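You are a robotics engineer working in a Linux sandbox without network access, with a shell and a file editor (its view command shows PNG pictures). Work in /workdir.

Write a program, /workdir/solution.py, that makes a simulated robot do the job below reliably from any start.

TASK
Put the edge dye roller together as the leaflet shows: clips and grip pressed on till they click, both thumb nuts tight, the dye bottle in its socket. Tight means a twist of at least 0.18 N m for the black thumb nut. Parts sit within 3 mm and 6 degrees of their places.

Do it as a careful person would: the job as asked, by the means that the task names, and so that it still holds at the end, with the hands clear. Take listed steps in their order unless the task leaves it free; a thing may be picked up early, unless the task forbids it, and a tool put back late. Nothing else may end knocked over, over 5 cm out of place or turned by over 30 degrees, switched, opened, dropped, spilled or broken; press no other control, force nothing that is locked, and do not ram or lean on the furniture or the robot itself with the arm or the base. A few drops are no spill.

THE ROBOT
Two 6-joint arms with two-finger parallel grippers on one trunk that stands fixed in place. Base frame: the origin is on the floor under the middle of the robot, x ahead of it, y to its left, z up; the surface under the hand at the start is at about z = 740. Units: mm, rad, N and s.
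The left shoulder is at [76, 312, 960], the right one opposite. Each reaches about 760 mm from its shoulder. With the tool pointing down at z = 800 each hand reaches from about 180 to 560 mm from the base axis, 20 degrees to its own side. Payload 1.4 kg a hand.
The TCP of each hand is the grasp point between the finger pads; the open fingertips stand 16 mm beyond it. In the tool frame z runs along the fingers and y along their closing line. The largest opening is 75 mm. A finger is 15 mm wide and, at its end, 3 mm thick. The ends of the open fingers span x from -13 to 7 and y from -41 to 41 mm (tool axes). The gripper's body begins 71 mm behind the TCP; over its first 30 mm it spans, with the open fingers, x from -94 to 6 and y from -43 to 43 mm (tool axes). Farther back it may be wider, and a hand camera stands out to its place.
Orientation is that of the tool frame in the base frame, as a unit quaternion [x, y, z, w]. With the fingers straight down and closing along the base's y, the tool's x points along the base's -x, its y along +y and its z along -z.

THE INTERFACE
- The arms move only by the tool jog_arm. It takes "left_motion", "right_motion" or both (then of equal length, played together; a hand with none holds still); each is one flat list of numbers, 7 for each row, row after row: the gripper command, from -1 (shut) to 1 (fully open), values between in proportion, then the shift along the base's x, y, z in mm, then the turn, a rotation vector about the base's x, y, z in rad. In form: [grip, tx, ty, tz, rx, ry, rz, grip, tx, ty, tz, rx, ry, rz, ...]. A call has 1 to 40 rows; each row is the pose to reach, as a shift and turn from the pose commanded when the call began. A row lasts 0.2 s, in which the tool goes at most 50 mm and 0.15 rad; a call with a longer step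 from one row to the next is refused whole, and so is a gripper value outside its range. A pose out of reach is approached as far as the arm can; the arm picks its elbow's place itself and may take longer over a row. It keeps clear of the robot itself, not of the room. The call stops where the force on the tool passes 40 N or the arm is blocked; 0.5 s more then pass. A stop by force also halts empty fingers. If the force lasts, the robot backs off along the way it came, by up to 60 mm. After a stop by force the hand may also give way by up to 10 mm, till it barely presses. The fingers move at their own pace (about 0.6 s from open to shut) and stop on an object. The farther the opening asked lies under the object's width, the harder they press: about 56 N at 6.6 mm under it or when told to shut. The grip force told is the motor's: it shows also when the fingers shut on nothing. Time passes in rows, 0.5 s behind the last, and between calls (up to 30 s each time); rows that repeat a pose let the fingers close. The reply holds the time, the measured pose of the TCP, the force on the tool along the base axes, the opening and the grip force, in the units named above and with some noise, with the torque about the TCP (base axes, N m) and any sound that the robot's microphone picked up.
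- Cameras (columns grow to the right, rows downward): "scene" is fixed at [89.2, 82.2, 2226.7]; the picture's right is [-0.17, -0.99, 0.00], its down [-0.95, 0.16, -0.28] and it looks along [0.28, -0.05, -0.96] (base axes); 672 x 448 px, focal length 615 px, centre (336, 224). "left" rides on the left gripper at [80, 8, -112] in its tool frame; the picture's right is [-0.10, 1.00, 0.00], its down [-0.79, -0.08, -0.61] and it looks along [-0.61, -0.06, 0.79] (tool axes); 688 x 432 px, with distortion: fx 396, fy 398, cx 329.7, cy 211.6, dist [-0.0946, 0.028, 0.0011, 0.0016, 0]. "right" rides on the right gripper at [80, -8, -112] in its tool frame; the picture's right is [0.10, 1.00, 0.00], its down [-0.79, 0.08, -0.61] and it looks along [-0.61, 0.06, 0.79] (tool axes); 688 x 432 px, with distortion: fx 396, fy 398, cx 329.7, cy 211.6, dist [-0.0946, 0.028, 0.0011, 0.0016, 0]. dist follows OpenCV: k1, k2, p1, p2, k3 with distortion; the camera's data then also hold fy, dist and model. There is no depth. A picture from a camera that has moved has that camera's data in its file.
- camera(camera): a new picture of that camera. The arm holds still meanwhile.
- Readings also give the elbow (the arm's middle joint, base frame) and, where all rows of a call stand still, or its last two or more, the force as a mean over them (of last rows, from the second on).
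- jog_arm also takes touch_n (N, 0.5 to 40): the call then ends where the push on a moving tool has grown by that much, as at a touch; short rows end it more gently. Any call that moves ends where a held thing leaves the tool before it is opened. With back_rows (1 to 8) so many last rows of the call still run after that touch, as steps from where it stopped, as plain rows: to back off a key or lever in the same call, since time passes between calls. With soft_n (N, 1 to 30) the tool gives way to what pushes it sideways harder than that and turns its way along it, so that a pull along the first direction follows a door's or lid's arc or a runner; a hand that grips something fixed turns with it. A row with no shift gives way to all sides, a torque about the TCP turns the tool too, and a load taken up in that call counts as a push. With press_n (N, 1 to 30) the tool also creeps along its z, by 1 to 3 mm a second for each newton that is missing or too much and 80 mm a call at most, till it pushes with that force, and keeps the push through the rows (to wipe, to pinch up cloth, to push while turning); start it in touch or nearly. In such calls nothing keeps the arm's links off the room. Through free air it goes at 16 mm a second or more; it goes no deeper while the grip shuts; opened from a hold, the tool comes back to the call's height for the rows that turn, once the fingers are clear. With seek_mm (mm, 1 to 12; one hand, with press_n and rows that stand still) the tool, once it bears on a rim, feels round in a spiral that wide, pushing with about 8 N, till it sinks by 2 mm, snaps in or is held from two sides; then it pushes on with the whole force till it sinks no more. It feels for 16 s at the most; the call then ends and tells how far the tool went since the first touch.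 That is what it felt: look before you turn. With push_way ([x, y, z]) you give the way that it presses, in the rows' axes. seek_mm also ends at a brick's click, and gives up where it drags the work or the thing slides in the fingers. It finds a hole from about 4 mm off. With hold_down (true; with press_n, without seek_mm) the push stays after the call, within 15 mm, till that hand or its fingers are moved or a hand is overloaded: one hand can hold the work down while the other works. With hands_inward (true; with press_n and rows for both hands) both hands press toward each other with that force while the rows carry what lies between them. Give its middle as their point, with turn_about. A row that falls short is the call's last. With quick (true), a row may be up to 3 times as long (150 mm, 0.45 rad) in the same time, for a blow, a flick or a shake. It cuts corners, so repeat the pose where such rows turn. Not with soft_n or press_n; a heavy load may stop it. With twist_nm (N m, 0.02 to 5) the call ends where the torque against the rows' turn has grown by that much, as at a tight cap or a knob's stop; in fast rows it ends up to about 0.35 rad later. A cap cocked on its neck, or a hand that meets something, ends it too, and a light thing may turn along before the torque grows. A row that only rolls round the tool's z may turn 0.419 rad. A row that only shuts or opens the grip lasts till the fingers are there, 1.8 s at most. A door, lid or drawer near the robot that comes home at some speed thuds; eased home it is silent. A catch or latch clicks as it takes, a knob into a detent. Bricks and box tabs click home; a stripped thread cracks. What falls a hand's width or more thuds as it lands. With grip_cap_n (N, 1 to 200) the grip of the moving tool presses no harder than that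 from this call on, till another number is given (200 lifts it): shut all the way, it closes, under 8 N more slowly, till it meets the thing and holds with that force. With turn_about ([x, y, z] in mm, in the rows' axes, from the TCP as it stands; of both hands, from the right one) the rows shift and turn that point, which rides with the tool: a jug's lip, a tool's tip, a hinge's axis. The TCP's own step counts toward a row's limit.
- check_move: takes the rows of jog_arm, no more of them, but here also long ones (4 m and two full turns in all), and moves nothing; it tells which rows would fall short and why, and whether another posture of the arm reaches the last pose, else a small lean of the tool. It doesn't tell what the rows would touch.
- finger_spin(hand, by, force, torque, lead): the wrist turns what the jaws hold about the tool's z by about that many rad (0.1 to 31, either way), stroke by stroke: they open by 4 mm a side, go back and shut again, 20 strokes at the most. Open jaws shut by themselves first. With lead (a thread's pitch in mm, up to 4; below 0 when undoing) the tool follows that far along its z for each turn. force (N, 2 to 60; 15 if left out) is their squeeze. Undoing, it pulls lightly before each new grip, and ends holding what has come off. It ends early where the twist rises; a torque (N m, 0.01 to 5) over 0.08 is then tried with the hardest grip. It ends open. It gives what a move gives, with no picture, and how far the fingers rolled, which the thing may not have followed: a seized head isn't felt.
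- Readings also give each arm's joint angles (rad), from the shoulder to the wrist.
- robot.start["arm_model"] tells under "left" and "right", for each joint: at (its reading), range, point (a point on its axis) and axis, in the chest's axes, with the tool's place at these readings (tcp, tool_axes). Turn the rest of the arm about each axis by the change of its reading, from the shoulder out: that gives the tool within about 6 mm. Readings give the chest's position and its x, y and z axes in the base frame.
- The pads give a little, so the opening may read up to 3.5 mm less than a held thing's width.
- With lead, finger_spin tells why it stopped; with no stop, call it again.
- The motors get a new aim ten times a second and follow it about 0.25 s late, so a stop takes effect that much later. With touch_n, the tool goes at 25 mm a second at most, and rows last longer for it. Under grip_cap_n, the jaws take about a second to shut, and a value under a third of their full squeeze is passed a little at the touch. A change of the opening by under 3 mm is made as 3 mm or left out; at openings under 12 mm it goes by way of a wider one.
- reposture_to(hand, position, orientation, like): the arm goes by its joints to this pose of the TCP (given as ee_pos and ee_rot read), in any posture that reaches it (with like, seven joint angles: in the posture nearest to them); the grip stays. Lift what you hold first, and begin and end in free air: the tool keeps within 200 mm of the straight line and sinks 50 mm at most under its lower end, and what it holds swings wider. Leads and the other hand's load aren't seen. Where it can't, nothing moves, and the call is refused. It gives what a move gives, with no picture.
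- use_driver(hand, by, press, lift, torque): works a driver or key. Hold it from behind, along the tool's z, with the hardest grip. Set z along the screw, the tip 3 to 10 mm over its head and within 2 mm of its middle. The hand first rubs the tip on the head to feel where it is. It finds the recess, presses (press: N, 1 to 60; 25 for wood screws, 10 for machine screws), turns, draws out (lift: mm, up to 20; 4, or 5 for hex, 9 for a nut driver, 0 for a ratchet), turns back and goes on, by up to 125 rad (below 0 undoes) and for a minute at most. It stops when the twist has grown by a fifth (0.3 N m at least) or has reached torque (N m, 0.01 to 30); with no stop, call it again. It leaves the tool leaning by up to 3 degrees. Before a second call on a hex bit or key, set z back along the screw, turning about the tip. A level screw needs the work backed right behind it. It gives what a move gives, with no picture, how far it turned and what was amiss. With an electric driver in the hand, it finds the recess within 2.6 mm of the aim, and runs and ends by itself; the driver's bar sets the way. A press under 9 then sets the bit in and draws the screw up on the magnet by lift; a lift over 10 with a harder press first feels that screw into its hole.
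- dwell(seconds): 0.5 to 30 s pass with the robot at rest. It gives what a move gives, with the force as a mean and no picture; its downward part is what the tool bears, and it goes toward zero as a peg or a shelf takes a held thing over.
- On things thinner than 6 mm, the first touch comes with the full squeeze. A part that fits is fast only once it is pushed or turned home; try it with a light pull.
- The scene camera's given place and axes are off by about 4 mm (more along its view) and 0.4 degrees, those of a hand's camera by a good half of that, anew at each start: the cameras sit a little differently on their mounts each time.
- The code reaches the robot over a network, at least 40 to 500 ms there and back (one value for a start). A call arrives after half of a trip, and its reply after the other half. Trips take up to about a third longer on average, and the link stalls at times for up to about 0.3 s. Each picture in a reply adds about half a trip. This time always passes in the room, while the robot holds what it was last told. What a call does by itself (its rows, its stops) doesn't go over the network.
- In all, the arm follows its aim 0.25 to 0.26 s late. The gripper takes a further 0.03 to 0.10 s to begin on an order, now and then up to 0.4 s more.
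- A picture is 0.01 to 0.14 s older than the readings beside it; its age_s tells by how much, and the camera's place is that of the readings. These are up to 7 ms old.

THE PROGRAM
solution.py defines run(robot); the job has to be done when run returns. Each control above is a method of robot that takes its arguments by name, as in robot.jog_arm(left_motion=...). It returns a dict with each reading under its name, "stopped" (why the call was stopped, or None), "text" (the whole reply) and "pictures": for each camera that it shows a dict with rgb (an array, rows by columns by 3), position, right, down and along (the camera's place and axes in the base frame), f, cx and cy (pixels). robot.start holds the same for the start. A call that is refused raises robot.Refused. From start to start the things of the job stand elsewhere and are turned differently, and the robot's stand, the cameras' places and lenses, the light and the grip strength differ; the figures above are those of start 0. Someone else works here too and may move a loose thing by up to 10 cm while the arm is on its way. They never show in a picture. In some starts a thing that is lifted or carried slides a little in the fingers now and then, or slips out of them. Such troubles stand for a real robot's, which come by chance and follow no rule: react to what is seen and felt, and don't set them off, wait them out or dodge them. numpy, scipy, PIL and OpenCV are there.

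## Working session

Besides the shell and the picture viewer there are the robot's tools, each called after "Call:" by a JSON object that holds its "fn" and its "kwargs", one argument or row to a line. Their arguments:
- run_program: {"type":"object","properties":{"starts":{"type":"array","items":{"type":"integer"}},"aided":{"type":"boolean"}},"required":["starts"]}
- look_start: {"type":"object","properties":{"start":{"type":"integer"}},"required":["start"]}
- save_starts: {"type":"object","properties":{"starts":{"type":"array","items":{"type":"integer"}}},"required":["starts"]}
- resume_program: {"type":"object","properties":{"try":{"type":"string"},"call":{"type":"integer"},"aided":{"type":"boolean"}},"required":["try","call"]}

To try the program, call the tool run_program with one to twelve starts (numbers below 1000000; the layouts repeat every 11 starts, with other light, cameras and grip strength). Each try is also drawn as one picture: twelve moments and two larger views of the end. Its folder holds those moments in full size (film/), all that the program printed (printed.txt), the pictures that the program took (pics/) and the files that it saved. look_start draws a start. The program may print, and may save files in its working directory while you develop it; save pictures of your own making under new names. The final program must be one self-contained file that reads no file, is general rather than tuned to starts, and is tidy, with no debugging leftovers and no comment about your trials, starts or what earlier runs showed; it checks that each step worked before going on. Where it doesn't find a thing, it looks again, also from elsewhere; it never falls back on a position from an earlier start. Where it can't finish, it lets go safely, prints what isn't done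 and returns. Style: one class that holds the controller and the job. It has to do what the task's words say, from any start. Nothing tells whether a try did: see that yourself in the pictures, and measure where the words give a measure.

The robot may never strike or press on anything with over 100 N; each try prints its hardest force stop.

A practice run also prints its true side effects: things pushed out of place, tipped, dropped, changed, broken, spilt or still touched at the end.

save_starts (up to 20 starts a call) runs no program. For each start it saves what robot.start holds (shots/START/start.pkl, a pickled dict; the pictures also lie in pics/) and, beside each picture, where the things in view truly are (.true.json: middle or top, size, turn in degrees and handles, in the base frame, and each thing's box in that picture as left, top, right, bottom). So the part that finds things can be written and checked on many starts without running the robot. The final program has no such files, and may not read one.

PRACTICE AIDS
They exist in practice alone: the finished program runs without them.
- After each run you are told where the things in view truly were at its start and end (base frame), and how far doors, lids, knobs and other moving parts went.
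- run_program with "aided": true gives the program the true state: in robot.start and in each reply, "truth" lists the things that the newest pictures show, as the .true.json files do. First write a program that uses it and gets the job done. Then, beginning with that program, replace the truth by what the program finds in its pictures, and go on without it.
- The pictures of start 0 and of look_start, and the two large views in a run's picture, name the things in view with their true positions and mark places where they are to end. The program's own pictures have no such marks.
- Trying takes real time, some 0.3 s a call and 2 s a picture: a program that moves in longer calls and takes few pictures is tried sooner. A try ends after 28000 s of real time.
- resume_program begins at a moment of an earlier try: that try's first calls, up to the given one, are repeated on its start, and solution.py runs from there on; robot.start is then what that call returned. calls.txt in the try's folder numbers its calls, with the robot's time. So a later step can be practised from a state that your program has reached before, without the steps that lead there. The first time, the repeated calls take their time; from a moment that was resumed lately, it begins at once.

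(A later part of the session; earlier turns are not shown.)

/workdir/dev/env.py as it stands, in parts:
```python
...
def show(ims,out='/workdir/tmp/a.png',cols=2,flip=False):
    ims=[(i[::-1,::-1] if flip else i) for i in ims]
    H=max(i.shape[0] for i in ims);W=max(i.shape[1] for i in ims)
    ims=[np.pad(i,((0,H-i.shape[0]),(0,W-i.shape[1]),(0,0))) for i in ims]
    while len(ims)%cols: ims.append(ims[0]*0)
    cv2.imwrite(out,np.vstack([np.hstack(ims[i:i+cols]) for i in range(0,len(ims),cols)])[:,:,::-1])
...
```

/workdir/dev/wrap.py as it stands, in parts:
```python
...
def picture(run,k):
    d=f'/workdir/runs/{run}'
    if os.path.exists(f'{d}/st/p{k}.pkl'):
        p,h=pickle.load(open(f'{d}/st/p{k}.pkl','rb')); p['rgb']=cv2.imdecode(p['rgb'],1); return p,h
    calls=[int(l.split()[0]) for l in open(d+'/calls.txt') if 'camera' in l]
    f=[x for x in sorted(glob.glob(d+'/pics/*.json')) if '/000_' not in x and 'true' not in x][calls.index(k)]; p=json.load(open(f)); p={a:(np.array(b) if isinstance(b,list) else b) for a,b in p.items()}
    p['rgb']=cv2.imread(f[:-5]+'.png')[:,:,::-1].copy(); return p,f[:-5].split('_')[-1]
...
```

Call:
{"fn": "run_program", "kwargs": {
  "starts": [143,144,145,146,147,148,149,150,151,152,153,154]
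}}

```text
start 143: the program ran to its end; ended at 1789 s after 675 calls; force stops 0; side effects: none; picture: runs/020_start143/film.png
truly, at the start (base frame, mm): dye trough middle [550.0, 440.0, 759.0], turned 3.0 degrees; small dye bottle middle [471.0, 356.0, 797.0], turned 77.0 degrees; bearing cheek middle [480.0, 293.0, 772.0], turned -100.0 degrees; bearing cheek middle [470.0, 233.0, 772.0], turned -100.0 degrees; black wiper bar middle [562.0, 238.0, 761.0], turned -100.0 degrees; brass roller middle [497.0, -286.0, 781.0], turned -180.0 degrees; steel work plate middle [547.0, -423.0, 763.0], turned -90.0 degrees; blue guide fence middle [548.0, -497.0, 771.0], turned -90.0 degrees; red bearing clip middle [428.0, 35.0, 747.0], turned 153.0 degrees; red bearing clip middle [653.0, 175.0, 747.0], turned -17.0 degrees; black turning grip middle [586.0, -241.0, 765.0], turned -90.0 degrees; black thumb nut middle [352.0, -235.0, 752.0], turned -77.0 degrees; black thumb nut middle [682.0, -122.0, 752.0], turned -34.0 degrees; roller rest middle [547.0, -372.0, 762.0], turned -90.0 degrees; roller parts board middle [505.0, 263.0, 750.0], turned -100.0 degrees
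truly, at the end (base frame, mm): dye trough middle [534.0, -50.0, 766.0], turned -91.0 degrees; small dye bottle middle [564.0, 28.0, 801.0], turned -44.0 degrees; bearing cheek middle [533.0, -86.0, 775.0], turned -90.0 degrees; bearing cheek middle [533.0, -14.0, 775.0], turned -90.0 degrees; black wiper bar middle [559.0, -50.0, 794.0], turned -90.0 degrees; brass roller middle [525.0, -58.0, 788.0], turned 180.0 degrees; steel work plate middle [534.0, -38.0, 811.0], turned -90.0 degrees; blue guide fence middle [534.0, -23.0, 823.0], turned -90.0 degrees; red bearing clip middle [525.0, -14.0, 800.0], turned 90.0 degrees; red bearing clip middle [525.0, -86.0, 800.0], turned 89.0 degrees; black turning grip middle [525.0, -109.0, 788.0], turned 0.0 degrees; black thumb nut middle [463.0, -22.0, 830.0], turned -45.0 degrees; black thumb nut middle [603.0, -22.0, 830.0], turned -48.0 degrees
While trying to fit the cheek: the cheek has slipped out.

start 144: the program ran to its end; ended at 1578 s after 632 calls; force stops 0; side effects: none; picture: runs/020_start144/film.png
truly, at the start (base frame, mm): dye trough middle [259.0, 140.0, 754.0], turned -148.0 degrees; small dye bottle middle [390.0, -31.0, 756.0], turned -178.0 degrees; bearing cheek middle [548.0, 149.0, 772.0], turned -105.0 degrees; bearing cheek middle [533.0, 91.0, 772.0], turned -105.0 degrees; black wiper bar middle [625.0, 87.0, 761.0], turned -105.0 degrees; brass roller middle [427.0, -437.0, 781.0], turned 166.0 degrees; steel work plate middle [442.0, -582.0, 763.0], turned -104.0 degrees; blue guide fence middle [425.0, -654.0, 771.0], turned -104.0 degrees; red bearing clip middle [446.0, -318.0, 747.0], turned 143.0 degrees; red bearing clip middle [655.0, 43.0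, 747.0], turned 115.0 degrees; black turning grip middle [524.0, -415.0, 765.0], turned -104.0 degrees; black thumb nut middle [344.0, -206.0, 752.0], turned -35.0 degrees; black thumb nut middle [667.0, -337.0, 752.0], turned -46.0 degrees; roller rest middle [454.0, -533.0, 762.0], turned -104.0 degrees
truly, at the end (base frame, mm): dye trough middle [482.0, -200.0, 766.0], turned 90.0 degrees; small dye bottle middle [514.0, -122.0, 801.0], turned -6.0 degrees; bearing cheek middle [483.0, -163.0, 775.0], turned -90.0 degrees; bearing cheek middle [483.0, -236.0, 775.0], turned -90.0 degrees; black wiper bar middle [509.0, -199.0, 794.0], turned 89.0 degrees; brass roller middle [475.0, -206.0, 788.0], turned 178.0 degrees; steel work plate middle [484.0, -188.0, 811.0], turned -90.0 degrees; blue guide fence middle [484.0, -173.0, 823.0], turned -90.0 degrees; red bearing clip middle [475.0, -237.0, 800.0], turned 90.0 degrees; red bearing clip middle [475.0, -161.0, 800.0], turned 91.0 degrees; black turning grip middle [474.0, -257.0, 788.0], turned 129.0 degrees; black thumb nut middle [413.0, -172.0, 830.0], turned 137.0 degrees; black thumb nut middle [553.0, -172.0, 830.0], turned -52.0 degrees; roller rest middle [454.0, -533.0, 762.0], turned -104.0 degrees
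While trying to fit the trough: the trough has slipped out.
While trying to fit the bottle: the bottle is not where it was.

start 145: the program ran to its end; ended at 1714 s after 723 calls; force stops 0; side effects: none; picture: runs/020_start145/film.png
truly, at the start (base frame, mm): dye trough middle [398.0, 382.0, 763.0], turned 158.0 degrees; small dye bottle middle [503.0, 533.0, 756.0], turned 19.0 degrees; bearing cheek middle [473.0, 322.0, 772.0], turned -71.0 degrees; bearing cheek middle [492.0, 265.0, 772.0], turned -71.0 degrees; black wiper bar middle [571.0, 313.0, 761.0], turned -71.0 degrees; brass roller middle [534.0, -246.0, 781.0], turned 158.0 degrees; steel work plate middle [529.0, -392.0, 763.0], turned -112.0 degrees; blue guide fence middle [501.0, -461.0, 771.0], turned -112.0 degrees; red bearing clip middle [660.0, -21.0, 747.0], turned 33.0 degrees; red bearing clip middle [526.0, -1.0, 759.0], turned 98.0 degrees; black turning grip middle [634.0, -238.0, 765.0], turned -112.0 degrees; black thumb nut middle [362.0, -116.0, 752.0], turned -31.0 degrees; black thumb nut middle [364.0, -20.0, 752.0], turned 111.0 degrees; roller rest middle [548.0, -344.0, 762.0], turned -112.0 degrees; roller parts board middle [510.0, 308.0, 750.0], turned -71.0 degrees
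truly, at the end (base frame, mm): dye trough middle [533.0, 1.0, 766.0], turned 90.0 degrees; small dye bottle middle [564.0, 78.0, 801.0], turned -26.0 degrees; bearing cheek middle [533.0, -37.0, 775.0], turned -90.0 degrees; bearing cheek middle [533.0, 36.0, 775.0], turned -90.0 degrees; black wiper bar middle [559.0, 1.0, 794.0], turned -90.0 degrees; brass roller middle [525.0, -8.0, 788.0], turned 180.0 degrees; steel work plate middle [534.0, 12.0, 811.0], turned -90.0 degrees; blue guide fence middle [532.0, 27.0, 823.0], turned -90.0 degrees; red bearing clip middle [525.0, 36.0, 800.0], turned 90.0 degrees; red bearing clip middle [525.0, -37.0, 800.0], turned 91.0 degrees; black turning grip middle [525.0, -59.0, 788.0], turned 0.0 degrees; black thumb nut middle [603.0, 28.0, 830.0], turned -1.0 degrees; black thumb nut middle [463.0, 28.0, 830.0], turned 143.0 degrees
While trying to fit the roller: the roller has slipped out.

start 146: the program ran to its end; ended at 666 s after 342 calls; force stops 0; side effects: none; picture: runs/020_start146/film.png
truly, at the start (base frame, mm): dye trough middle [500.0, 471.0, 754.0], turned -37.0 degrees; small dye bottle middle [734.0, 278.0, 789.0], turned -108.0 degrees; bearing cheek middle [529.0, 266.0, 772.0], turned -92.0 degrees; bearing cheek middle [527.0, 206.0, 772.0], turned -92.0 degrees; black wiper bar middle [617.0, 222.0, 761.0], turned -92.0 degrees; brass roller middle [417.0, -236.0, 781.0], turned 171.0 degrees; steel work plate middle [444.0, -379.0, 763.0], turned -99.0 degrees; blue guide fence middle [432.0, -452.0, 771.0], turned -99.0 degrees; red bearing clip middle [662.0, 180.0, 747.0], turned -27.0 degrees; red bearing clip middle [428.0, 284.0, 747.0], turned 176.0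 degrees; black turning grip middle [512.0, -205.0, 765.0], turned -99.0 degrees; black thumb nut middle [585.0, -581.0, 752.0], turned -7.0 degrees; black thumb nut middle [703.0, -226.0, 752.0], turned -65.0 degrees; roller rest middle [452.0, -328.0, 762.0], turned -99.0 degrees
truly, at the end (base frame, mm): dye trough middle [532.0, -51.0, 766.0], turned -90.0 degrees; small dye bottle middle [734.0, 278.0, 789.0], turned -108.0 degrees; bearing cheek middle [533.0, -86.0, 775.0], turned -90.0 degrees; bearing cheek middle [533.0, -21.0, 783.0], turned -90.0 degrees; black wiper bar middle [617.0, 222.0, 761.0], turned -92.0 degrees; brass roller middle [417.0, -236.0, 781.0], turned 171.0 degrees; steel work plate middle [444.0, -379.0, 763.0], turned -99.0 degrees; blue guide fence middle [432.0, -452.0, 771.0], turned -99.0 degrees; red bearing clip middle [662.0, 180.0, 747.0], turned -27.0 degrees; red bearing clip middle [428.0, 284.0, 747.0], turned 176.0 degrees; black turning grip middle [512.0, -205.0, 765.0], turned -99.0 degrees; black thumb nut middle [585.0, -581.0, 752.0], turned -7.0 degrees; black thumb nut middle [703.0, -226.0, 752.0], turned -65.0 degrees
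While trying to fit the cheek: the cheek has slipped out.
While trying to fit the cheek: the cheek cannot be lined up.
While trying to fit the cheek: the cheek cannot be lined up.
While trying to fit the cheek: the cheek was missed.
While trying to fit the cheek: the cheek was missed.
While trying to fit the cheek: the cheek was missed.
While trying to fit the cheek: the cheek was missed.
While trying to fit the cheek: the cheek was missed.
Could not fit the cheek. Not done: cheek, roller, wiper, clip, grip, plate, fence, nut, bottle.

start 147: the program ran to its end; ended at 1537 s after 638 calls; force stops 0; side effects: none; picture: runs/020_start147/film.png
truly, at the start (base frame, mm): dye trough middle [701.0, 373.0, 754.0], turned -147.0 degrees; small dye bottle middle [656.0, 231.0, 789.0], turned 147.0 degrees; bearing cheek middle [467.0, 266.0, 772.0], turned -94.0 degrees; bearing cheek middle [463.0, 206.0, 772.0], turned -94.0 degrees; black wiper bar middle [554.0, 220.0, 761.0], turned -94.0 degrees; brass roller middle [380.0, -271.0, 781.0], turned 173.0 degrees; steel work plate middle [413.0, -413.0, 763.0], turned -97.0 degrees; blue guide fence middle [404.0, -487.0, 771.0], turned -97.0 degrees; red bearing clip middle [576.0, 418.0, 747.0], turned -70.0 degrees; red bearing clip middle [406.0, 68.0, 747.0], turned 77.0 degrees; black turning grip middle [474.0, -237.0, 765.0], turned -97.0 degrees; black thumb nut middle [379.0, -62.0, 752.0], turned 152.0 degrees; black thumb nut middle [404.0, -159.0, 752.0], turned -92.0 degrees; roller rest middle [419.0, -362.0, 762.0], turned -97.0 degrees; roller parts board middle [495.0, 239.0, 750.0], turned -94.0 degrees
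truly, at the end (base frame, mm): dye trough middle [532.0, -50.0, 766.0], turned 90.0 degrees; small dye bottle middle [563.0, 28.0, 801.0], turned 102.0 degrees; bearing cheek middle [533.0, -14.0, 775.0], turned -90.0 degrees; bearing cheek middle [533.0, -86.0, 775.0], turned -90.0 degrees; black wiper bar middle [559.0, -50.0, 794.0], turned -90.0 degrees; brass roller middle [525.0, -58.0, 788.0], turned 0.0 degrees; steel work plate middle [534.0, -38.0, 811.0], turned -90.0 degrees; blue guide fence middle [534.0, -23.0, 823.0], turned -90.0 degrees; red bearing clip middle [525.0, -14.0, 800.0], turned -91.0 degrees; red bearing clip middle [525.0, -86.0, 800.0], turned 91.0 degrees; black turning grip middle [525.0, -109.0, 788.0], turned 178.0 degrees; black thumb nut middle [603.0, -22.0, 830.0], turned 89.0 degrees; black thumb nut middle [463.0, -22.0, 830.0], turned 58.0 degrees
While trying to fit the trough: the trough does not seem to sit.
While trying to fit the plate: the plate has slipped out.

start 148: the program ran to its end; ended at 1634 s after 684 calls; force stops 0; side effects: none; picture: runs/020_start148/film.png
truly, at the start (base frame, mm): dye trough middle [546.0, 399.0, 763.0], turned -47.0 degrees; small dye bottle middle [756.0, 382.0, 789.0], turned -171.0 degrees; bearing cheek middle [503.0, 292.0, 772.0], turned -91.0 degrees; bearing cheek middle [502.0, 232.0, 772.0], turned -91.0 degrees; black wiper bar middle [592.0, 251.0, 761.0], turned -91.0 degrees; brass roller middle [505.0, -296.0, 781.0], turned 159.0 degrees; steel work plate middle [502.0, -442.0, 763.0], turned -111.0 degrees; blue guide fence middle [475.0, -511.0, 771.0], turned -111.0 degrees; red bearing clip middle [407.0, 247.0, 747.0],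 turned 120.0 degrees; red bearing clip middle [669.0, -50.0, 747.0], turned 153.0 degrees; black turning grip middle [605.0, -287.0, 765.0], turned -111.0 degrees; black thumb nut middle [662.0, 104.0, 752.0], turned -11.0 degrees; black thumb nut middle [387.0, -67.0, 752.0], turned 148.0 degrees; roller parts board middle [533.0, 267.0, 750.0], turned -91.0 degrees; roller rest middle [520.0, -394.0, 762.0], turned -111.0 degrees
truly, at the end (base frame, mm): dye trough middle [532.0, -50.0, 766.0], turned -90.0 degrees; small dye bottle middle [563.0, 27.0, 801.0], turned 144.0 degrees; bearing cheek middle [533.0, -87.0, 775.0], turned -90.0 degrees; bearing cheek middle [533.0, -13.0, 775.0], turned -90.0 degrees; black wiper bar middle [558.0, -50.0, 794.0], turned -90.0 degrees; brass roller middle [525.0, -59.0, 788.0], turned 180.0 degrees; steel work plate middle [534.0, -39.0, 811.0], turned -90.0 degrees; blue guide fence middle [534.0, -23.0, 823.0], turned -90.0 degrees; red bearing clip middle [525.0, -13.0, 800.0], turned 89.0 degrees; red bearing clip middle [525.0, -87.0, 800.0], turned 90.0 degrees; black turning grip middle [525.0, -109.0, 788.0], turned 0.0 degrees; black thumb nut middle [603.0, -22.0, 830.0], turned -73.0 degrees; black thumb nut middle [463.0, -22.0, 830.0], turned 86.0 degrees
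While trying to fit the trough: the trough does not seem to sit.
While trying to fit the cheek: the cheek does not seem to sit.
While trying to fit the grip: the grip has slipped out.
While trying to fit the fence: the fence does not seem to sit.

start 149: the program ran to its end; ended at 1387 s after 615 calls; force stops 0; side effects: none; picture: runs/020_start149/film.png
truly, at the start (base frame, mm): dye trough middle [652.0, 233.0, 754.0], turned -86.0 degrees; small dye bottle middle [470.0, 131.0, 768.0], turned 14.0 degrees; bearing cheek middle [398.0, 354.0, 772.0], turned -80.0 degrees; bearing cheek middle [409.0, 295.0, 772.0], turned -80.0 degrees; black wiper bar middle [494.0, 330.0, 761.0], turned -80.0 degrees; brass roller middle [416.0, -182.0, 781.0], turned 152.0 degrees; steel work plate middle [396.0, -326.0, 763.0], turned -118.0 degrees; blue guide fence middle [361.0, -392.0, 771.0], turned -118.0 degrees; red bearing clip middle [426.0, 52.0, 747.0], turned -35.0 degrees; red bearing clip middle [424.0, 232.0, 756.0], turned 30.0 degrees; black turning grip middle [516.0, -184.0, 765.0], turned -118.0 degrees; black thumb nut middle [682.0, 114.0, 752.0], turned -48.0 degrees; black thumb nut middle [654.0, -62.0, 752.0], turned -104.0 degrees; roller parts board middle [432.0, 334.0, 750.0], turned -80.0 degrees; roller rest middle [419.0, -281.0, 762.0], turned -118.0 degrees
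truly, at the end (base frame, mm): dye trough middle [533.0, 49.0, 766.0], turned -90.0 degrees; small dye bottle middle [563.0, 128.0, 801.0], turned 28.0 degrees; bearing cheek middle [533.0, 14.0, 775.0], turned -90.0 degrees; bearing cheek middle [533.0, 86.0, 775.0], turned -90.0 degrees; black wiper bar middle [559.0, 49.0, 794.0], turned -89.0 degrees; brass roller middle [525.0, 42.0, 788.0], turned -180.0 degrees; steel work plate middle [534.0, 62.0, 811.0], turned -90.0 degrees; blue guide fence middle [533.0, 77.0, 823.0], turned -91.0 degrees; red bearing clip middle [525.0, 13.0, 800.0], turned -90.0 degrees; red bearing clip middle [525.0, 86.0, 800.0], turned 90.0 degrees; black turning grip middle [525.0, -9.0, 788.0], turned 178.0 degrees; black thumb nut middle [603.0, 78.0, 830.0], turned -72.0 degrees; black thumb nut middle [463.0, 78.0, 830.0], turned -78.0 degrees
While trying to fit the cheek: the cheek has slipped out.

start 150: the program ran to its end; ended at 1616 s after 627 calls; force stops 0; side effects: none; picture: runs/020_start150/film.png
truly, at the start (base frame, mm): dye trough middle [440.0, 486.0, 763.0], turned -166.0 degrees; small dye bottle middle [707.0, 416.0, 789.0], turned -98.0 degrees; bearing cheek middle [489.0, 373.0, 772.0], turned -92.0 degrees; bearing cheek middle [486.0, 313.0, 772.0], turned -92.0 degrees; black wiper bar middle [577.0, 329.0, 761.0], turned -92.0 degrees; brass roller middle [430.0, -175.0, 781.0], turned -176.0 degrees; steel work plate middle [489.0, -308.0, 763.0], turned -86.0 degrees; blue guide fence middle [494.0, -383.0, 771.0], turned -86.0 degrees; red bearing clip middle [503.0, 173.0, 747.0], turned -104.0 degrees; red bearing clip middle [630.0, 168.0, 747.0], turned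 48.0 degrees; black turning grip middle [517.0, -124.0, 765.0], turned -86.0 degrees; black thumb nut middle [530.0, -494.0, 752.0], turned -33.0 degrees; black thumb nut middle [735.0, -214.0, 752.0], turned 127.0 degrees; roller parts board middle [518.0, 347.0, 750.0], turned -92.0 degrees; roller rest middle [485.0, -258.0, 762.0], turned -86.0 degrees
truly, at the end (base frame, mm): dye trough middle [582.0, 51.0, 766.0], turned 90.0 degrees; small dye bottle middle [614.0, 128.0, 801.0], turned -128.0 degrees; bearing cheek middle [583.0, 86.0, 775.0], turned -90.0 degrees; bearing cheek middle [583.0, 13.0, 775.0], turned -90.0 degrees; black wiper bar middle [609.0, 49.0, 794.0], turned -90.0 degrees; brass roller middle [574.0, 42.0, 788.0], turned 180.0 degrees; steel work plate middle [583.0, 62.0, 811.0], turned -90.0 degrees; blue guide fence middle [584.0, 77.0, 823.0], turned -90.0 degrees; red bearing clip middle [575.0, 86.0, 800.0], turned -90.0 degrees; red bearing clip middle [575.0, 13.0, 800.0], turned 90.0 degrees; black turning grip middle [574.0, -9.0, 788.0], turned 0.0 degrees; black thumb nut middle [513.0, 78.0, 830.0], turned -27.0 degrees; black thumb nut middle [653.0, 78.0, 830.0], turned -92.0 degrees
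While trying to fit the trough: the trough does not seem to sit.

start 151: the program ran to its end; ended at 1619 s after 691 calls; force stops 0; side effects: none; picture: runs/020_start151/film.png
truly, at the start (base frame, mm): dye trough middle [364.0, 333.0, 763.0], turned 103.0 degrees; small dye bottle middle [673.0, 212.0, 789.0], turned 105.0 degrees; bearing cheek middle [447.0, 252.0, 772.0], turned -75.0 degrees; bearing cheek middle [463.0, 194.0, 772.0], turned -75.0 degrees; black wiper bar middle [544.0, 237.0, 761.0], turned -75.0 degrees; brass roller middle [409.0, -231.0, 781.0], turned 167.0 degrees; steel work plate middle [425.0, -376.0, 763.0], turned -103.0 degrees; blue guide fence middle [407.0, -448.0, 771.0], turned -103.0 degrees; red bearing clip middle [418.0, 8.0, 747.0], turned -54.0 degrees; red bearing clip middle [552.0, 435.0, 747.0], turned 111.0 degrees; black turning grip middle [506.0, -208.0, 765.0], turned -103.0 degrees; black thumb nut middle [650.0, -57.0, 752.0], turned 107.0 degrees; black thumb nut middle [616.0, -237.0, 752.0], turned -159.0 degrees; roller rest middle [437.0, -326.0, 762.0], turned -103.0 degrees; roller parts board middle [482.0, 236.0, 750.0], turned -75.0 degrees
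truly, at the end (base frame, mm): dye trough middle [532.0, -51.0, 766.0], turned -90.0 degrees; small dye bottle middle [564.0, 28.0, 801.0], turned 75.0 degrees; bearing cheek middle [533.0, -87.0, 775.0], turned -90.0 degrees; bearing cheek middle [533.0, -13.0, 775.0], turned -90.0 degrees; black wiper bar middle [559.0, -49.0, 794.0], turned -90.0 degrees; brass roller middle [526.0, -58.0, 788.0], turned 179.0 degrees; steel work plate middle [534.0, -38.0, 811.0], turned -90.0 degrees; blue guide fence middle [534.0, -24.0, 823.0], turned -90.0 degrees; red bearing clip middle [525.0, -87.0, 800.0], turned -89.0 degrees; red bearing clip middle [525.0, -12.0, 800.0], turned 88.0 degrees; black turning grip middle [526.0, -109.0, 788.0], turned 68.0 degrees; black thumb nut middle [463.0, -22.0, 830.0], turned 78.0 degrees; black thumb nut middle [603.0, -22.0, 830.0], turned 149.0 degrees
While trying to fit the cheek: the cheek has slipped out.

start 152: the program ran to its end; ended at 1560 s after 731 calls; force stops 0; side effects: none; picture: runs/020_start152/film.png
truly, at the start (base frame, mm): dye trough middle [348.0, 356.0, 754.0], turned 119.0 degrees; small dye bottle middle [547.0, 551.0, 789.0], turned -63.0 degrees; bearing cheek middle [508.0, 375.0, 772.0], turned -90.0 degrees; bearing cheek middle [508.0, 315.0, 772.0], turned -90.0 degrees; black wiper bar middle [598.0, 335.0, 761.0], turned -90.0 degrees; brass roller middle [435.0, -165.0, 781.0], turned -179.0 degrees; steel work plate middle [488.0, -300.0, 763.0], turned -89.0 degrees; blue guide fence middle [489.0, -375.0, 771.0], turned -89.0 degrees; red bearing clip middle [432.0, 280.0, 747.0], turned 169.0 degrees; red bearing clip middle [667.0, 241.0, 747.0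], turned -138.0 degrees; black turning grip middle [524.0, -118.0, 765.0], turned -89.0 degrees; black thumb nut middle [351.0, -14.0, 752.0], turned 19.0 degrees; black thumb nut middle [690.0, -75.0, 752.0], turned -8.0 degrees; roller rest middle [487.0, -249.0, 762.0], turned -89.0 degrees; roller parts board middle [538.0, 350.0, 750.0], turned -90.0 degrees
truly, at the end (base frame, mm): small dye bottle middle [562.0, 128.0, 801.0], turned -108.0 degrees; bearing cheek middle [533.0, 14.0, 775.0], turned -90.0 degrees; bearing cheek middle [533.0, 86.0, 775.0], turned -90.0 degrees; black wiper bar middle [559.0, 50.0, 794.0], turned -90.0 degrees; brass roller middle [525.0, 42.0, 788.0], turned 180.0 degrees; steel work plate middle [534.0, 62.0, 811.0], turned -90.0 degrees; blue guide fence middle [532.0, 77.0, 823.0], turned -90.0 degrees; red bearing clip middle [525.0, 14.0, 800.0], turned -91.0 degrees; red bearing clip middle [525.0, 86.0, 800.0], turned -90.0 degrees; black turning grip middle [525.0, -9.0, 788.0], turned 179.0 degrees; black thumb nut middle [463.0, 78.0, 830.0], turned -36.0 degrees; black thumb nut middle [603.0, 78.0, 830.0], turned 109.0 degrees
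While trying to fit the fence: the fence has slipped out.

start 153: the program ran to its end; ended at 806 s after 343 calls; force stops 0; side effects: none; picture: runs/020_start153/film.png
truly, at the start (base frame, mm): dye trough middle [670.0, 349.0, 754.0], turned -100.0 degrees; small dye bottle middle [319.0, 294.0, 789.0], turned -51.0 degrees; bearing cheek middle [463.0, 554.0, 772.0], turned -86.0 degrees; bearing cheek middle [466.0, 495.0, 772.0], turned -86.0 degrees; black wiper bar middle [555.0, 520.0, 761.0], turned -86.0 degrees; brass roller middle [530.0, -15.0, 781.0], turned 157.0 degrees; steel work plate middle [522.0, -161.0, 763.0], turned -113.0 degrees; blue guide fence middle [493.0, -229.0, 771.0], turned -113.0 degrees; red bearing clip middle [384.0, 602.0, 747.0], turned 66.0 degrees; red bearing clip middle [423.0, 368.0, 748.0], turned 51.0 degrees; black turning grip middle [630.0, -9.0, 765.0], turned -113.0 degrees; black thumb nut middle [661.0, -49.0, 761.0], turned 64.0 degrees; black thumb nut middle [591.0, 104.0, 752.0], turned 33.0 degrees; roller parts board middle [494.0, 531.0, 750.0], turned -86.0 degrees; roller rest middle [542.0, -114.0, 762.0], turned -113.0 degrees
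truly, at the end (base frame, mm): dye trough middle [484.0, 199.0, 766.0], turned -90.0 degrees; small dye bottle middle [319.0, 294.0, 789.0], turned -51.0 degrees; bearing cheek middle [483.0, 236.0, 775.0], turned -90.0 degrees; bearing cheek middle [487.0, 495.0, 772.0], turned -86.0 degrees; black wiper bar middle [555.0, 520.0, 761.0], turned -86.0 degrees; brass roller middle [530.0, -15.0, 781.0], turned 157.0 degrees; steel work plate middle [522.0, -161.0, 763.0], turned -113.0 degrees; blue guide fence middle [493.0, -229.0, 771.0], turned -113.0 degrees; red bearing clip middle [384.0, 602.0, 747.0], turned 66.0 degrees; red bearing clip middle [423.0, 368.0, 748.0], turned 51.0 degrees; black turning grip middle [630.0, -9.0, 765.0], turned -113.0 degrees; black thumb nut middle [661.0, -49.0, 761.0], turned 64.0 degrees; black thumb nut middle [591.0, 104.0, 752.0], turned 33.0 degrees; roller parts board middle [494.0, 531.0, 750.0], turned -86.0 degrees
While trying to fit the cheek: the cheek has slipped out.
While trying to fit the cheek: the cheek does not seem to sit.
While trying to fit the cheek: the cheek was missed.
While trying to fit the cheek: the cheek was missed.
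While trying to fit the cheek: the cheek was missed.
While trying to fit the cheek: the cheek is not where it was.
While trying to fit the cheek: the cheek was missed.
While trying to fit the cheek: the cheek is not where it was.
Could not fit the cheek. Not done: cheek, roller, wiper, clip, grip, plate, fence, nut, bottle.

start 154: the program ran to its end; ended at 1750 s after 737 calls; force stops 0; side effects: none; picture: runs/020_start154/film.png
truly, at the start (base frame, mm): dye trough middle [550.0, 440.0, 759.0], turned 3.0 degrees; small dye bottle middle [471.0, 356.0, 797.0], turned 77.0 degrees; bearing cheek middle [480.0, 293.0, 772.0], turned -100.0 degrees; bearing cheek middle [470.0, 233.0, 772.0], turned -100.0 degrees; black wiper bar middle [562.0, 238.0, 761.0], turned -100.0 degrees; brass roller middle [497.0, -286.0, 781.0], turned -180.0 degrees; steel work plate middle [547.0, -423.0, 763.0], turned -90.0 degrees; blue guide fence middle [548.0, -497.0, 771.0], turned -90.0 degrees; red bearing clip middle [428.0, 35.0, 747.0], turned 153.0 degrees; red bearing clip middle [653.0, 175.0, 747.0], turned -17.0 degrees; black turning grip middle [586.0, -241.0, 765.0], turned -90.0 degrees; black thumb nut middle [352.0, -235.0, 752.0], turned -77.0 degrees; black thumb nut middle [682.0, -122.0, 752.0], turned -34.0 degrees; roller rest middle [547.0, -372.0, 762.0], turned -90.0 degrees; roller parts board middle [505.0, 263.0, 750.0], turned -100.0 degrees
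truly, at the end (base frame, mm): small dye bottle middle [562.0, 28.0, 801.0], turned -129.0 degrees; bearing cheek middle [533.0, -87.0, 775.0], turned -90.0 degrees; bearing cheek middle [533.0, -13.0, 775.0], turned -90.0 degrees; black wiper bar middle [559.0, -50.0, 794.0], turned -91.0 degrees; brass roller middle [525.0, -57.0, 788.0], turned 178.0 degrees; steel work plate middle [534.0, -39.0, 811.0], turned -90.0 degrees; blue guide fence middle [533.0, -23.0, 823.0], turned -90.0 degrees; red bearing clip middle [525.0, -11.0, 800.0], turned -89.0 degrees; red bearing clip middle [525.0, -87.0, 800.0], turned 90.0 degrees; black turning grip middle [525.0, -108.0, 788.0], turned 113.0 degrees; black thumb nut middle [463.0, -22.0, 830.0], turned -34.0 degrees; black thumb nut middle [603.0, -22.0, 830.0], turned -51.0 degrees
While trying to fit the bottle: the bottle has slipped out.
```

```bash
cd /workdir; cp -r src old/src_020; grep -v '^       pic' runs/020_start146/log.txt | grep -A75 'DROP' | cut -c1-190
```

```text
[87 203s] DROP cheek (531.8 -12.5 863.2)(-0.8 -0.1 -0.4)
[90 206s] LOST cheek has slipped out
[90 206s] MISHAP the cheek has slipped out
[91 209s] == find the cheek
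[93 211s] recognise cheek (533 -14 775) 50 0.32 (537.4 -12.2 752.6)(4.3 2.1 2.2) 
[95 214s] recognise cheek (533 -13 763) 50 0.38 (494.4 51.8 756.3)(0.4 -0.1 90.5) 
[97 217s] recognise cheek (533 -13 763) 130 0.42 (465.3 140.7 753.9)(-92.3 0.4 -90.2) 
[101 233s] recognise cheek (478 53 785) 45 0.42 (491.9 50.7 756.5)(0.2 -0.1 90.0) 
[103 238s] recognise cheek (637 286 763) 45 0.30 (639.7 318.0 753.3)(87.3 -0.0 -90.0) 
[105 244s] recognise cheek (339 740 785) 45 0.75 (327.0 663.7 786.2)(-178.6 89.5 90.9) 
       cheek:0.75(-1.0 3.5 1.5)1.2
[107 248s] recognise cheek (327 691 785) 35 0.78 (267.5 645.9 785.8)(-33.8 -89.7 -77.4) 
       cheek:0.78(5.1 -1.3 1.3)8.4
[107 248s] FOUND cheek (268.1 647.9 785.1)(0.4 -89.9 -112.0)
[107 248s] == fit the cheek
[107 248s] PICK cheek (529.2 266.3 749.7)(-2.6 -0.0 0.0) left seat 1 cost 2.1 w 10 skew (0 0 0) z (0.50 -0.02 -0.87) x (-0.86 0.04 -0.50) -> z (0.50 -0.00 -0.87) x (-0.87 0.00 -0.50)
[118 270s] held open 9.4 vs plan (-0.5 0.1 0.4)(0.1 0.0 -0.3)
[135 297s] MISHAP the cheek cannot be lined up
[135 297s] == put the cheek down
[148 323s] == find the cheek
[150 326s] recognise cheek (337 130 764) 50 0.58 (338.3 127.1 740.7)(59.5 0.1 -1.8) 
       cheek:0.59(0.9 -2.8 -0.2)1.2
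[152 330s] recognise cheek (338 127 764) 35 0.52 (337.9 126.8 739.9)(59.0 0.4 -0.5) 
       cheek:0.52(0.0 -1.6 -0.1)1.1
[152 330s] FOUND cheek (337.9 126.8 740.0)(59.0 0.2 -0.3)
[152 330s] == fit the cheek
[152 330s] PICK cheek (337.9 126.8 740.0)(59.0 0.2 -0.3) left seat 1 cost 2.2 w 10 skew (0 0 0) z (0.26 0.42 -0.87) x (-0.44 -0.75 -0.50) -> z (0.49 -0.00 -0.87) x (-0.87 0.00 -0.49)
[164 352s] held open 9.4 vs plan (-2.2 0.0 0.7)(-0.4 -0.1 0.2)
[181 379s] MISHAP the cheek cannot be lined up
[181 379s] == put the cheek down
[194 405s] == find the cheek
[196 409s] recognise cheek (337 131 764) 50 0.58 (338.1 128.0 740.4)(59.0 0.3 -2.0) 
       cheek:0.59(0.5 -2.9 -0.8)1.4
[198 412s] recognise cheek (337 129 764) 35 0.52 (337.2 128.1 740.0)(58.9 0.3 -0.4) 
       cheek:0.52(1.9 -4.1 -0.0)1.2
[198 412s] FOUND cheek (337.2 128.0 740.0)(58.9 0.2 -0.2)
[198 412s] == fit the cheek
[198 412s] PICK cheek (337.2 128.0 740.0)(58.9 0.2 -0.2) right seat 0 cost 3.3 w 10 skew (0 0 0) z (0.26 0.42 -0.87) x (-0.45 -0.74 -0.50) -> z (0.49 0.00 -0.87) x (-0.87 0.00 -0.49)
[214 446s] held open 9.4 vs plan (-1.3 -0.2 -0.1)(-0.0 0.0 -0.0)
[222 460s] lined up cheek 0 (-0.8 -0.3 18.6)(-0.1 -0.1 -0.1) 1 F (-0.2 -1.2 -0.9) lag (-0.6 0.3 -1.0)
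[223 462s] lower cheek 0 (-0.2 0.4 14.6)(0.1 0.0 -0.1) F (-1.3 0.0 -1.6) lag (-0.2 0.5 0.9)
[224 464s] lower cheek 0 (1.7 1.4 12.0)(0.2 -0.3 -0.0) F (-0.6 0.1 -0.5) lag (1.4 1.3 2.4)
[225 466s] lower cheek 0 (1.3 2.5 7.8)(0.3 -0.3 0.0) F (0.3 -0.3 -1.8) lag (2.5 2.9 2.7)
[226 468s] lower cheek 0 (1.3 2.4 3.9)(0.3 -0.2 0.0) F (1.1 0.0 0.0) lag (2.6 2.7 3.0)
[227 470s] lower cheek 0 (1.2 2.5 -0.2)(0.4 -0.3 -0.1) F (-0.8 -0.3 -0.9) lag (2.4 2.8 2.8)
[228 471s] lower cheek 0 (2.3 2.7 -0.6)(0.3 -0.5 0.1) F (-1.2 -0.5 1.0) lag (3.4 3.0 6.4)
[229 474s] in cheek 0 (1.9 3.0 -0.1)(-0.0 0.1 0.1) 0 F (0.1 -0.2 0.2) lag (1.4 1.1 2.9)
[235 481s] released cheek 0 (1.2 2.6 -0.7)(1.8 -0.6 -0.3) 0.78 0.74 [ 0.1  1.  -0.3]
       cheek:0.74(0.1 0.9 -0.2)0.2
[235 481s] == fit the cheek
[235 481s] PICK cheek (268.5 647.6 785.1)(-5.2 -89.9 -106.2) left seat None cost 25.9 w 10 skew (0 0 0) z (-0.00 0.00 -1.00) x (-0.37 -0.93 0.00) -> z (-0.00 -0.00 -1.00) x (-0.50 -0.87 0.00
[249 506s] LOST cheek was missed
[249 506s] MISHAP the cheek was missed
[250 509s] == find the cheek
[252 510s] recognise cheek (274 672 785) 50 0.67 (241.6 646.0 785.4)(158.6 89.6 96.7) 
       cheek:0.66(-0.4 -3.9 1.1)1.2
[254 514s] recognise cheek (255 672 785) 35 0.57 (209.7 688.9 740.6)(-127.5 0.0 -0.4) 
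[256 518s] recognise cheek (274 672 785) 130 0.57 (292.5 649.7 785.2)(-113.2 89.9 177.7) 
       cheek:0.55(-3.3 -2.7 0.2)5.9
[258 522s] recognise cheek (301 671 785) 35 0.76 (257.7 650.3 786.5)(-68.5 -89.7 -45.5) 
       cheek:0.78(6.5 5.4 2.2)5.7
[258 522s] FOUND cheek (258.6 652.7 785.2)(-55.3 -89.9 -59.0)
[258 522s] == fit the cheek
[258 522s] PICK cheek (258.6 652.7 785.2)(-55.3 -89.9 -59.0) left seat None cost 26.5 w 10 skew (0 0 0) z (-0.00 0.00 -1.00) x (-0.41 -0.91 -0.00) -> z (-0.00 -0.00 -1.00) x (-0.50 -0.87 0.0
[269 540s] LOST cheek was missed
[269 540s] MISHAP the cheek was missed
[270 543s] == find the cheek
[272 545s] recognise cheek (267 674 785) 50 0.70 (239.6 651.4 786.2)(107.2 89.8 46.5) 
       cheek:0.70(0.6 -1.6 1.1)0.8
[274 548s] recognise cheek (251 671 785) 35 0.57 (209.8 690.5 741.5)(-127.9 -0.1 -0.1) 
[276 552s] recognise cheek (267 674 785) 130 0.57 (291.0 650.7 785.9)(-132.8 89.7 158.7) 
       cheek:0.58(2.3 -2.1 0.7)0.2
[278 556s] recognise cheek (302 672 785) 35 0.79 (257.8 650.6 786.6)(133.9 89.8 68.0) 
       cheek:0.76(6.9 6.9 1.5)5.2
[278 556s] FOUND cheek (259.7 656.4 785.2)(-121.0 89.9 173.8)
[278 556s] == fit the cheek
```

```bash
cd /workdir; grep -v '^       pic' runs/020_start153/log.txt | grep -A75 'DROP' | cut -c1-190
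```

```text
[140 363s] DROP cheek (465.4 496.3 860.0)(3.5 -1.1 0.8)
[143 367s] LOST cheek has slipped out
[143 367s] MISHAP the cheek has slipped out
[144 369s] == find the cheek
[146 371s] recognise cheek (464 497 772) 50 0.37 (405.2 501.6 753.8)(-86.1 0.2 -90.1) 
[148 374s] recognise cheek (465 497 764) 50 0.37 (405.0 501.8 753.8)(-86.2 0.1 -90.1) 
[150 378s] recognise cheek (465 497 764) 130 0.35 (518.0 388.9 753.0)(-176.1 -0.2 90.2) 
[154 391s] recognise cheek (715 -561 785) 45 0.76 (623.2 -578.0 788.9)(102.1 -89.3 100.2) 
       cheek:0.71(-13.1 -0.2 -0.1)8.2
[156 396s] recognise cheek (640 -571 785) 35 0.76 (579.1 -570.2 786.0)(-135.0 89.8 -102.0) 
       cheek:0.62(-25.6 17.5 0.2)3.5
[156 396s] FOUND cheek (556.1 -554.3 785.0)(-125.2 89.9 -91.8)
[156 396s] == fit the cheek
[156 396s] PICK cheek (460.2 557.0 748.7)(3.8 -0.0 0.3) left seat 1 cost 1.3 w 10 skew (0 0 0) z (0.13 0.01 -0.99) x (-0.99 -0.07 -0.13) -> z (0.13 0.00 -0.99) x (-0.99 -0.01 -0.13)
[167 420s] held open 9.1 vs plan (-0.1 -0.3 0.5)(-1.2 0.4 -0.1)
[171 428s] lined up cheek 1 (-0.4 -0.4 21.4)(-0.2 0.1 0.0) 0 F (-4.8 0.5 -0.8) lag (-0.4 -0.0 0.8)
[172 430s] lower cheek 1 (0.8 0.1 17.5)(0.0 0.1 0.1) F (-3.6 0.8 -2.0) lag (0.8 0.1 1.1)
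[173 432s] lower cheek 1 (1.7 0.7 13.8)(0.1 -0.3 0.2) F (5.1 -0.6 -1.0) lag (1.5 0.6 1.4)
[174 434s] lower cheek 1 (1.0 0.9 10.3)(-0.0 -0.0 0.1) F (4.3 -0.2 -2.4) lag (0.9 0.9 1.5)
[175 436s] lower cheek 1 (-0.2 0.2 3.7)(0.1 0.1 0.1) F (1.0 -0.4 -0.3) lag (0.5 -0.0 -0.5)
[176 438s] lower cheek 1 (0.1 -0.2 -0.8)(0.2 -0.0 -0.1) F (-4.7 1.2 -1.0) lag (0.7 -0.5 1.6)
[177 440s] lower cheek 1 (0.6 1.0 -1.3)(0.2 -0.2 0.1) F (-5.0 0.9 1.9) lag (1.0 0.7 5.7)
[178 444s] in cheek 1 (0.6 0.8 -0.7)(0.0 -0.0 -0.1) 0 F (-0.1 0.4 -0.3) lag (0.7 -0.4 2.0)
[184 451s] released cheek 1 (0.7 -1.7 -1.1)(-1.9 -0.3 -0.4) 0.72 0.66 [-0.  -0.3 -0.3]
[184 451s] MISHAP the cheek does not seem to sit
[185 454s] == fit the cheek
[187 456s] released cheek 1 (0.2 -1.1 -0.4)(-1.4 -0.0 -0.4) 0.71 0.71 [-0.  -0.3 -0. ]
       cheek:0.71(-0.0 -0.3 -0.0)0.2
[187 456s] == fit the cheek
[187 456s] PICK cheek (555.9 -554.3 785.0)(-125.9 89.9 -92.4) right seat None cost 15.6 w 10 skew (0 0 0) z (0.42 -0.28 -0.87) x (-0.72 0.48 -0.50) -> z (0.25 0.43 -0.87) x (-0.43 -0.75 -0.5
[199 480s] LOST cheek was missed
[199 480s] MISHAP the cheek was missed
[200 483s] == find the cheek
[202 484s] recognise cheek (574 -567 785) 50 0.71 (589.0 -600.2 783.5)(-1.1 -89.7 146.7) 
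       cheek:0.75(21.0 -15.0 0.7)4.9
[204 489s] recognise cheek (620 -622 785) 35 0.47 (661.4 -621.7 740.5)(90.4 -0.1 -89.7) 
[206 494s] recognise cheek (574 -567 785) 130 0.76 (569.3 -653.7 786.0)(-101.3 89.4 -73.4) 
       cheek:0.76(4.2 -3.5 1.6)2.1
[208 498s] recognise cheek (592 -665 785) 35 0.73 (553.3 -622.1 785.0)(-162.3 89.6 -130.5) 
       cheek:0.71(-23.9 11.7 -0.5)0.7
[208 498s] FOUND cheek (544.4 -617.3 784.9)(-96.4 89.9 -65.8)
[208 498s] == fit the cheek
[208 498s] PICK cheek (544.4 -617.3 784.9)(-96.4 89.9 -65.8) right seat None cost 16.0 w 10 skew (0 0 0) z (0.52 -0.31 -0.79) x (-0.68 0.40 -0.61) -> z (0.30 0.53 -0.79) x (-0.40 -0.69 -0.61
[219 516s] LOST cheek was missed
[219 516s] MISHAP the cheek was missed
[220 519s] == find the cheek
[222 521s] recognise cheek (567 -631 783) 50 0.76 (574.8 -626.1 785.6)(65.6 -89.7 83.3) 
       cheek:0.75(-14.6 6.8 0.1)0.6
[224 525s] recognise cheek (587 -633 785) 35 0.44 (643.7 -659.2 739.9)(90.2 -0.1 -89.4) 
[226 530s] recognise cheek (567 -631 783) 130 0.76 (545.0 -564.6 785.3)(92.0 -89.6 104.3) 
       cheek:0.76(1.1 2.0 0.2)1.4
[228 534s] recognise cheek (567 -558 785) 35 0.69 (543.2 -564.3 785.6)(-56.3 -89.9 -154.5) 
       cheek:0.69(9.7 -4.2 0.0)0.8
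[228 534s] FOUND cheek (543.9 -564.9 785.0)(-66.4 -90.0 -144.3)
[228 534s] == fit the cheek
[228 534s] PICK cheek (543.9 -564.9 785.0)(-66.4 -90.0 -144.3) right seat None cost 25.4 w 10 skew (0 0 0) z (0.61 -0.36 -0.71) x (-0.61 0.36 -0.71) -> z (0.00 0.71 -0.71) x (-0.00 -0.71 -0.
[238 550s] LOST cheek was missed
[238 550s] MISHAP the cheek was missed
[239 553s] == find the cheek
[241 555s] recognise cheek (554 -584 785) 50 0.67 (570.1 -604.3 783.7)(-6.8 -89.7 154.6) 
       cheek:0.70(13.4 -10.0 0.7)2.1
[243 560s] recognise cheek (598 -622 785) 35 0.47 (650.8 -612.6 740.8)(-89.4 -0.0 89.8) 
[245 565s] recognise cheek (554 -584 785) 130 0.67 (531.7 -542.3 785.5)(78.7 -89.6 114.7) 
       cheek:0.64(15.9 5.2 0.2)0.5
[247 569s] recognise cheek (570 -533 785) 35 0.66 (558.2 -559.2 785.9)(67.0 89.7 98.2) 
[251 578s] recognise cheek (251 -523 785) 45 0.49 (266.1 -501.9 741.0)(-179.6 0.2 -90.3) 
[253 584s] recognise cheek (615 32 785) 45 0.18 (589.3 -48.3 793.1)(44.9 -89.9 -142.0) 
[255 589s] recognise cheek (509 -100 785) 45 0.48 (428.4 -106.0 789.7)(-66.3 69.4 -131.2) askew
[257 593s] recognise cheek (426 106 785) 45 0.35 (444.0 95.9 756.2)(0.7 -0.2 -89.7) 
[259 597s] recognise cheek (471 -83 785) 45 0.23 (430.9 -93.6 740.0)(67.0 0.1 0.1) 
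[262 608s] recognise cheek (498 317 785) 45 0.46 (429.0 307.3 786.6)(64.5 -86.4 116.5) askew
[265 616s] recognise cheek (310 -600 740) 130 0.78 (273.8 -540.0 785.1)(47.5 89.7 129.9) 
       cheek:0.78(4.2 15.6 0.2)7.6
[267 621s] recognise cheek (277 -561 785) 35 0.43 (250.9 -504.4 786.3)(-72.8 89.7 16.4) 
[269 626s] recognise cheek (510 -600 740) 130 0.72 (532.4 -523.1 784.9)(-8.8 89.8 24.6) 
       cheek:0.74(1.1 -2.4 0.4)3.0
```

```bash
cd /workdir; cat > tmp/t45.py <<'E'
exec(open('/workdir/dev/wrap.py').read())
ims=[]
for a in sys.argv[1:]:
    r,k=a.split(':'); ims.append(picture(r if '_' in r else '020_start'+r,int(k))[0]['rgb'])
show(ims)
E
timeout 60 python3 tmp/t45.py 146:93 146:95 146:105 153:146 153:148 153:154
```

```text
(no output)
```

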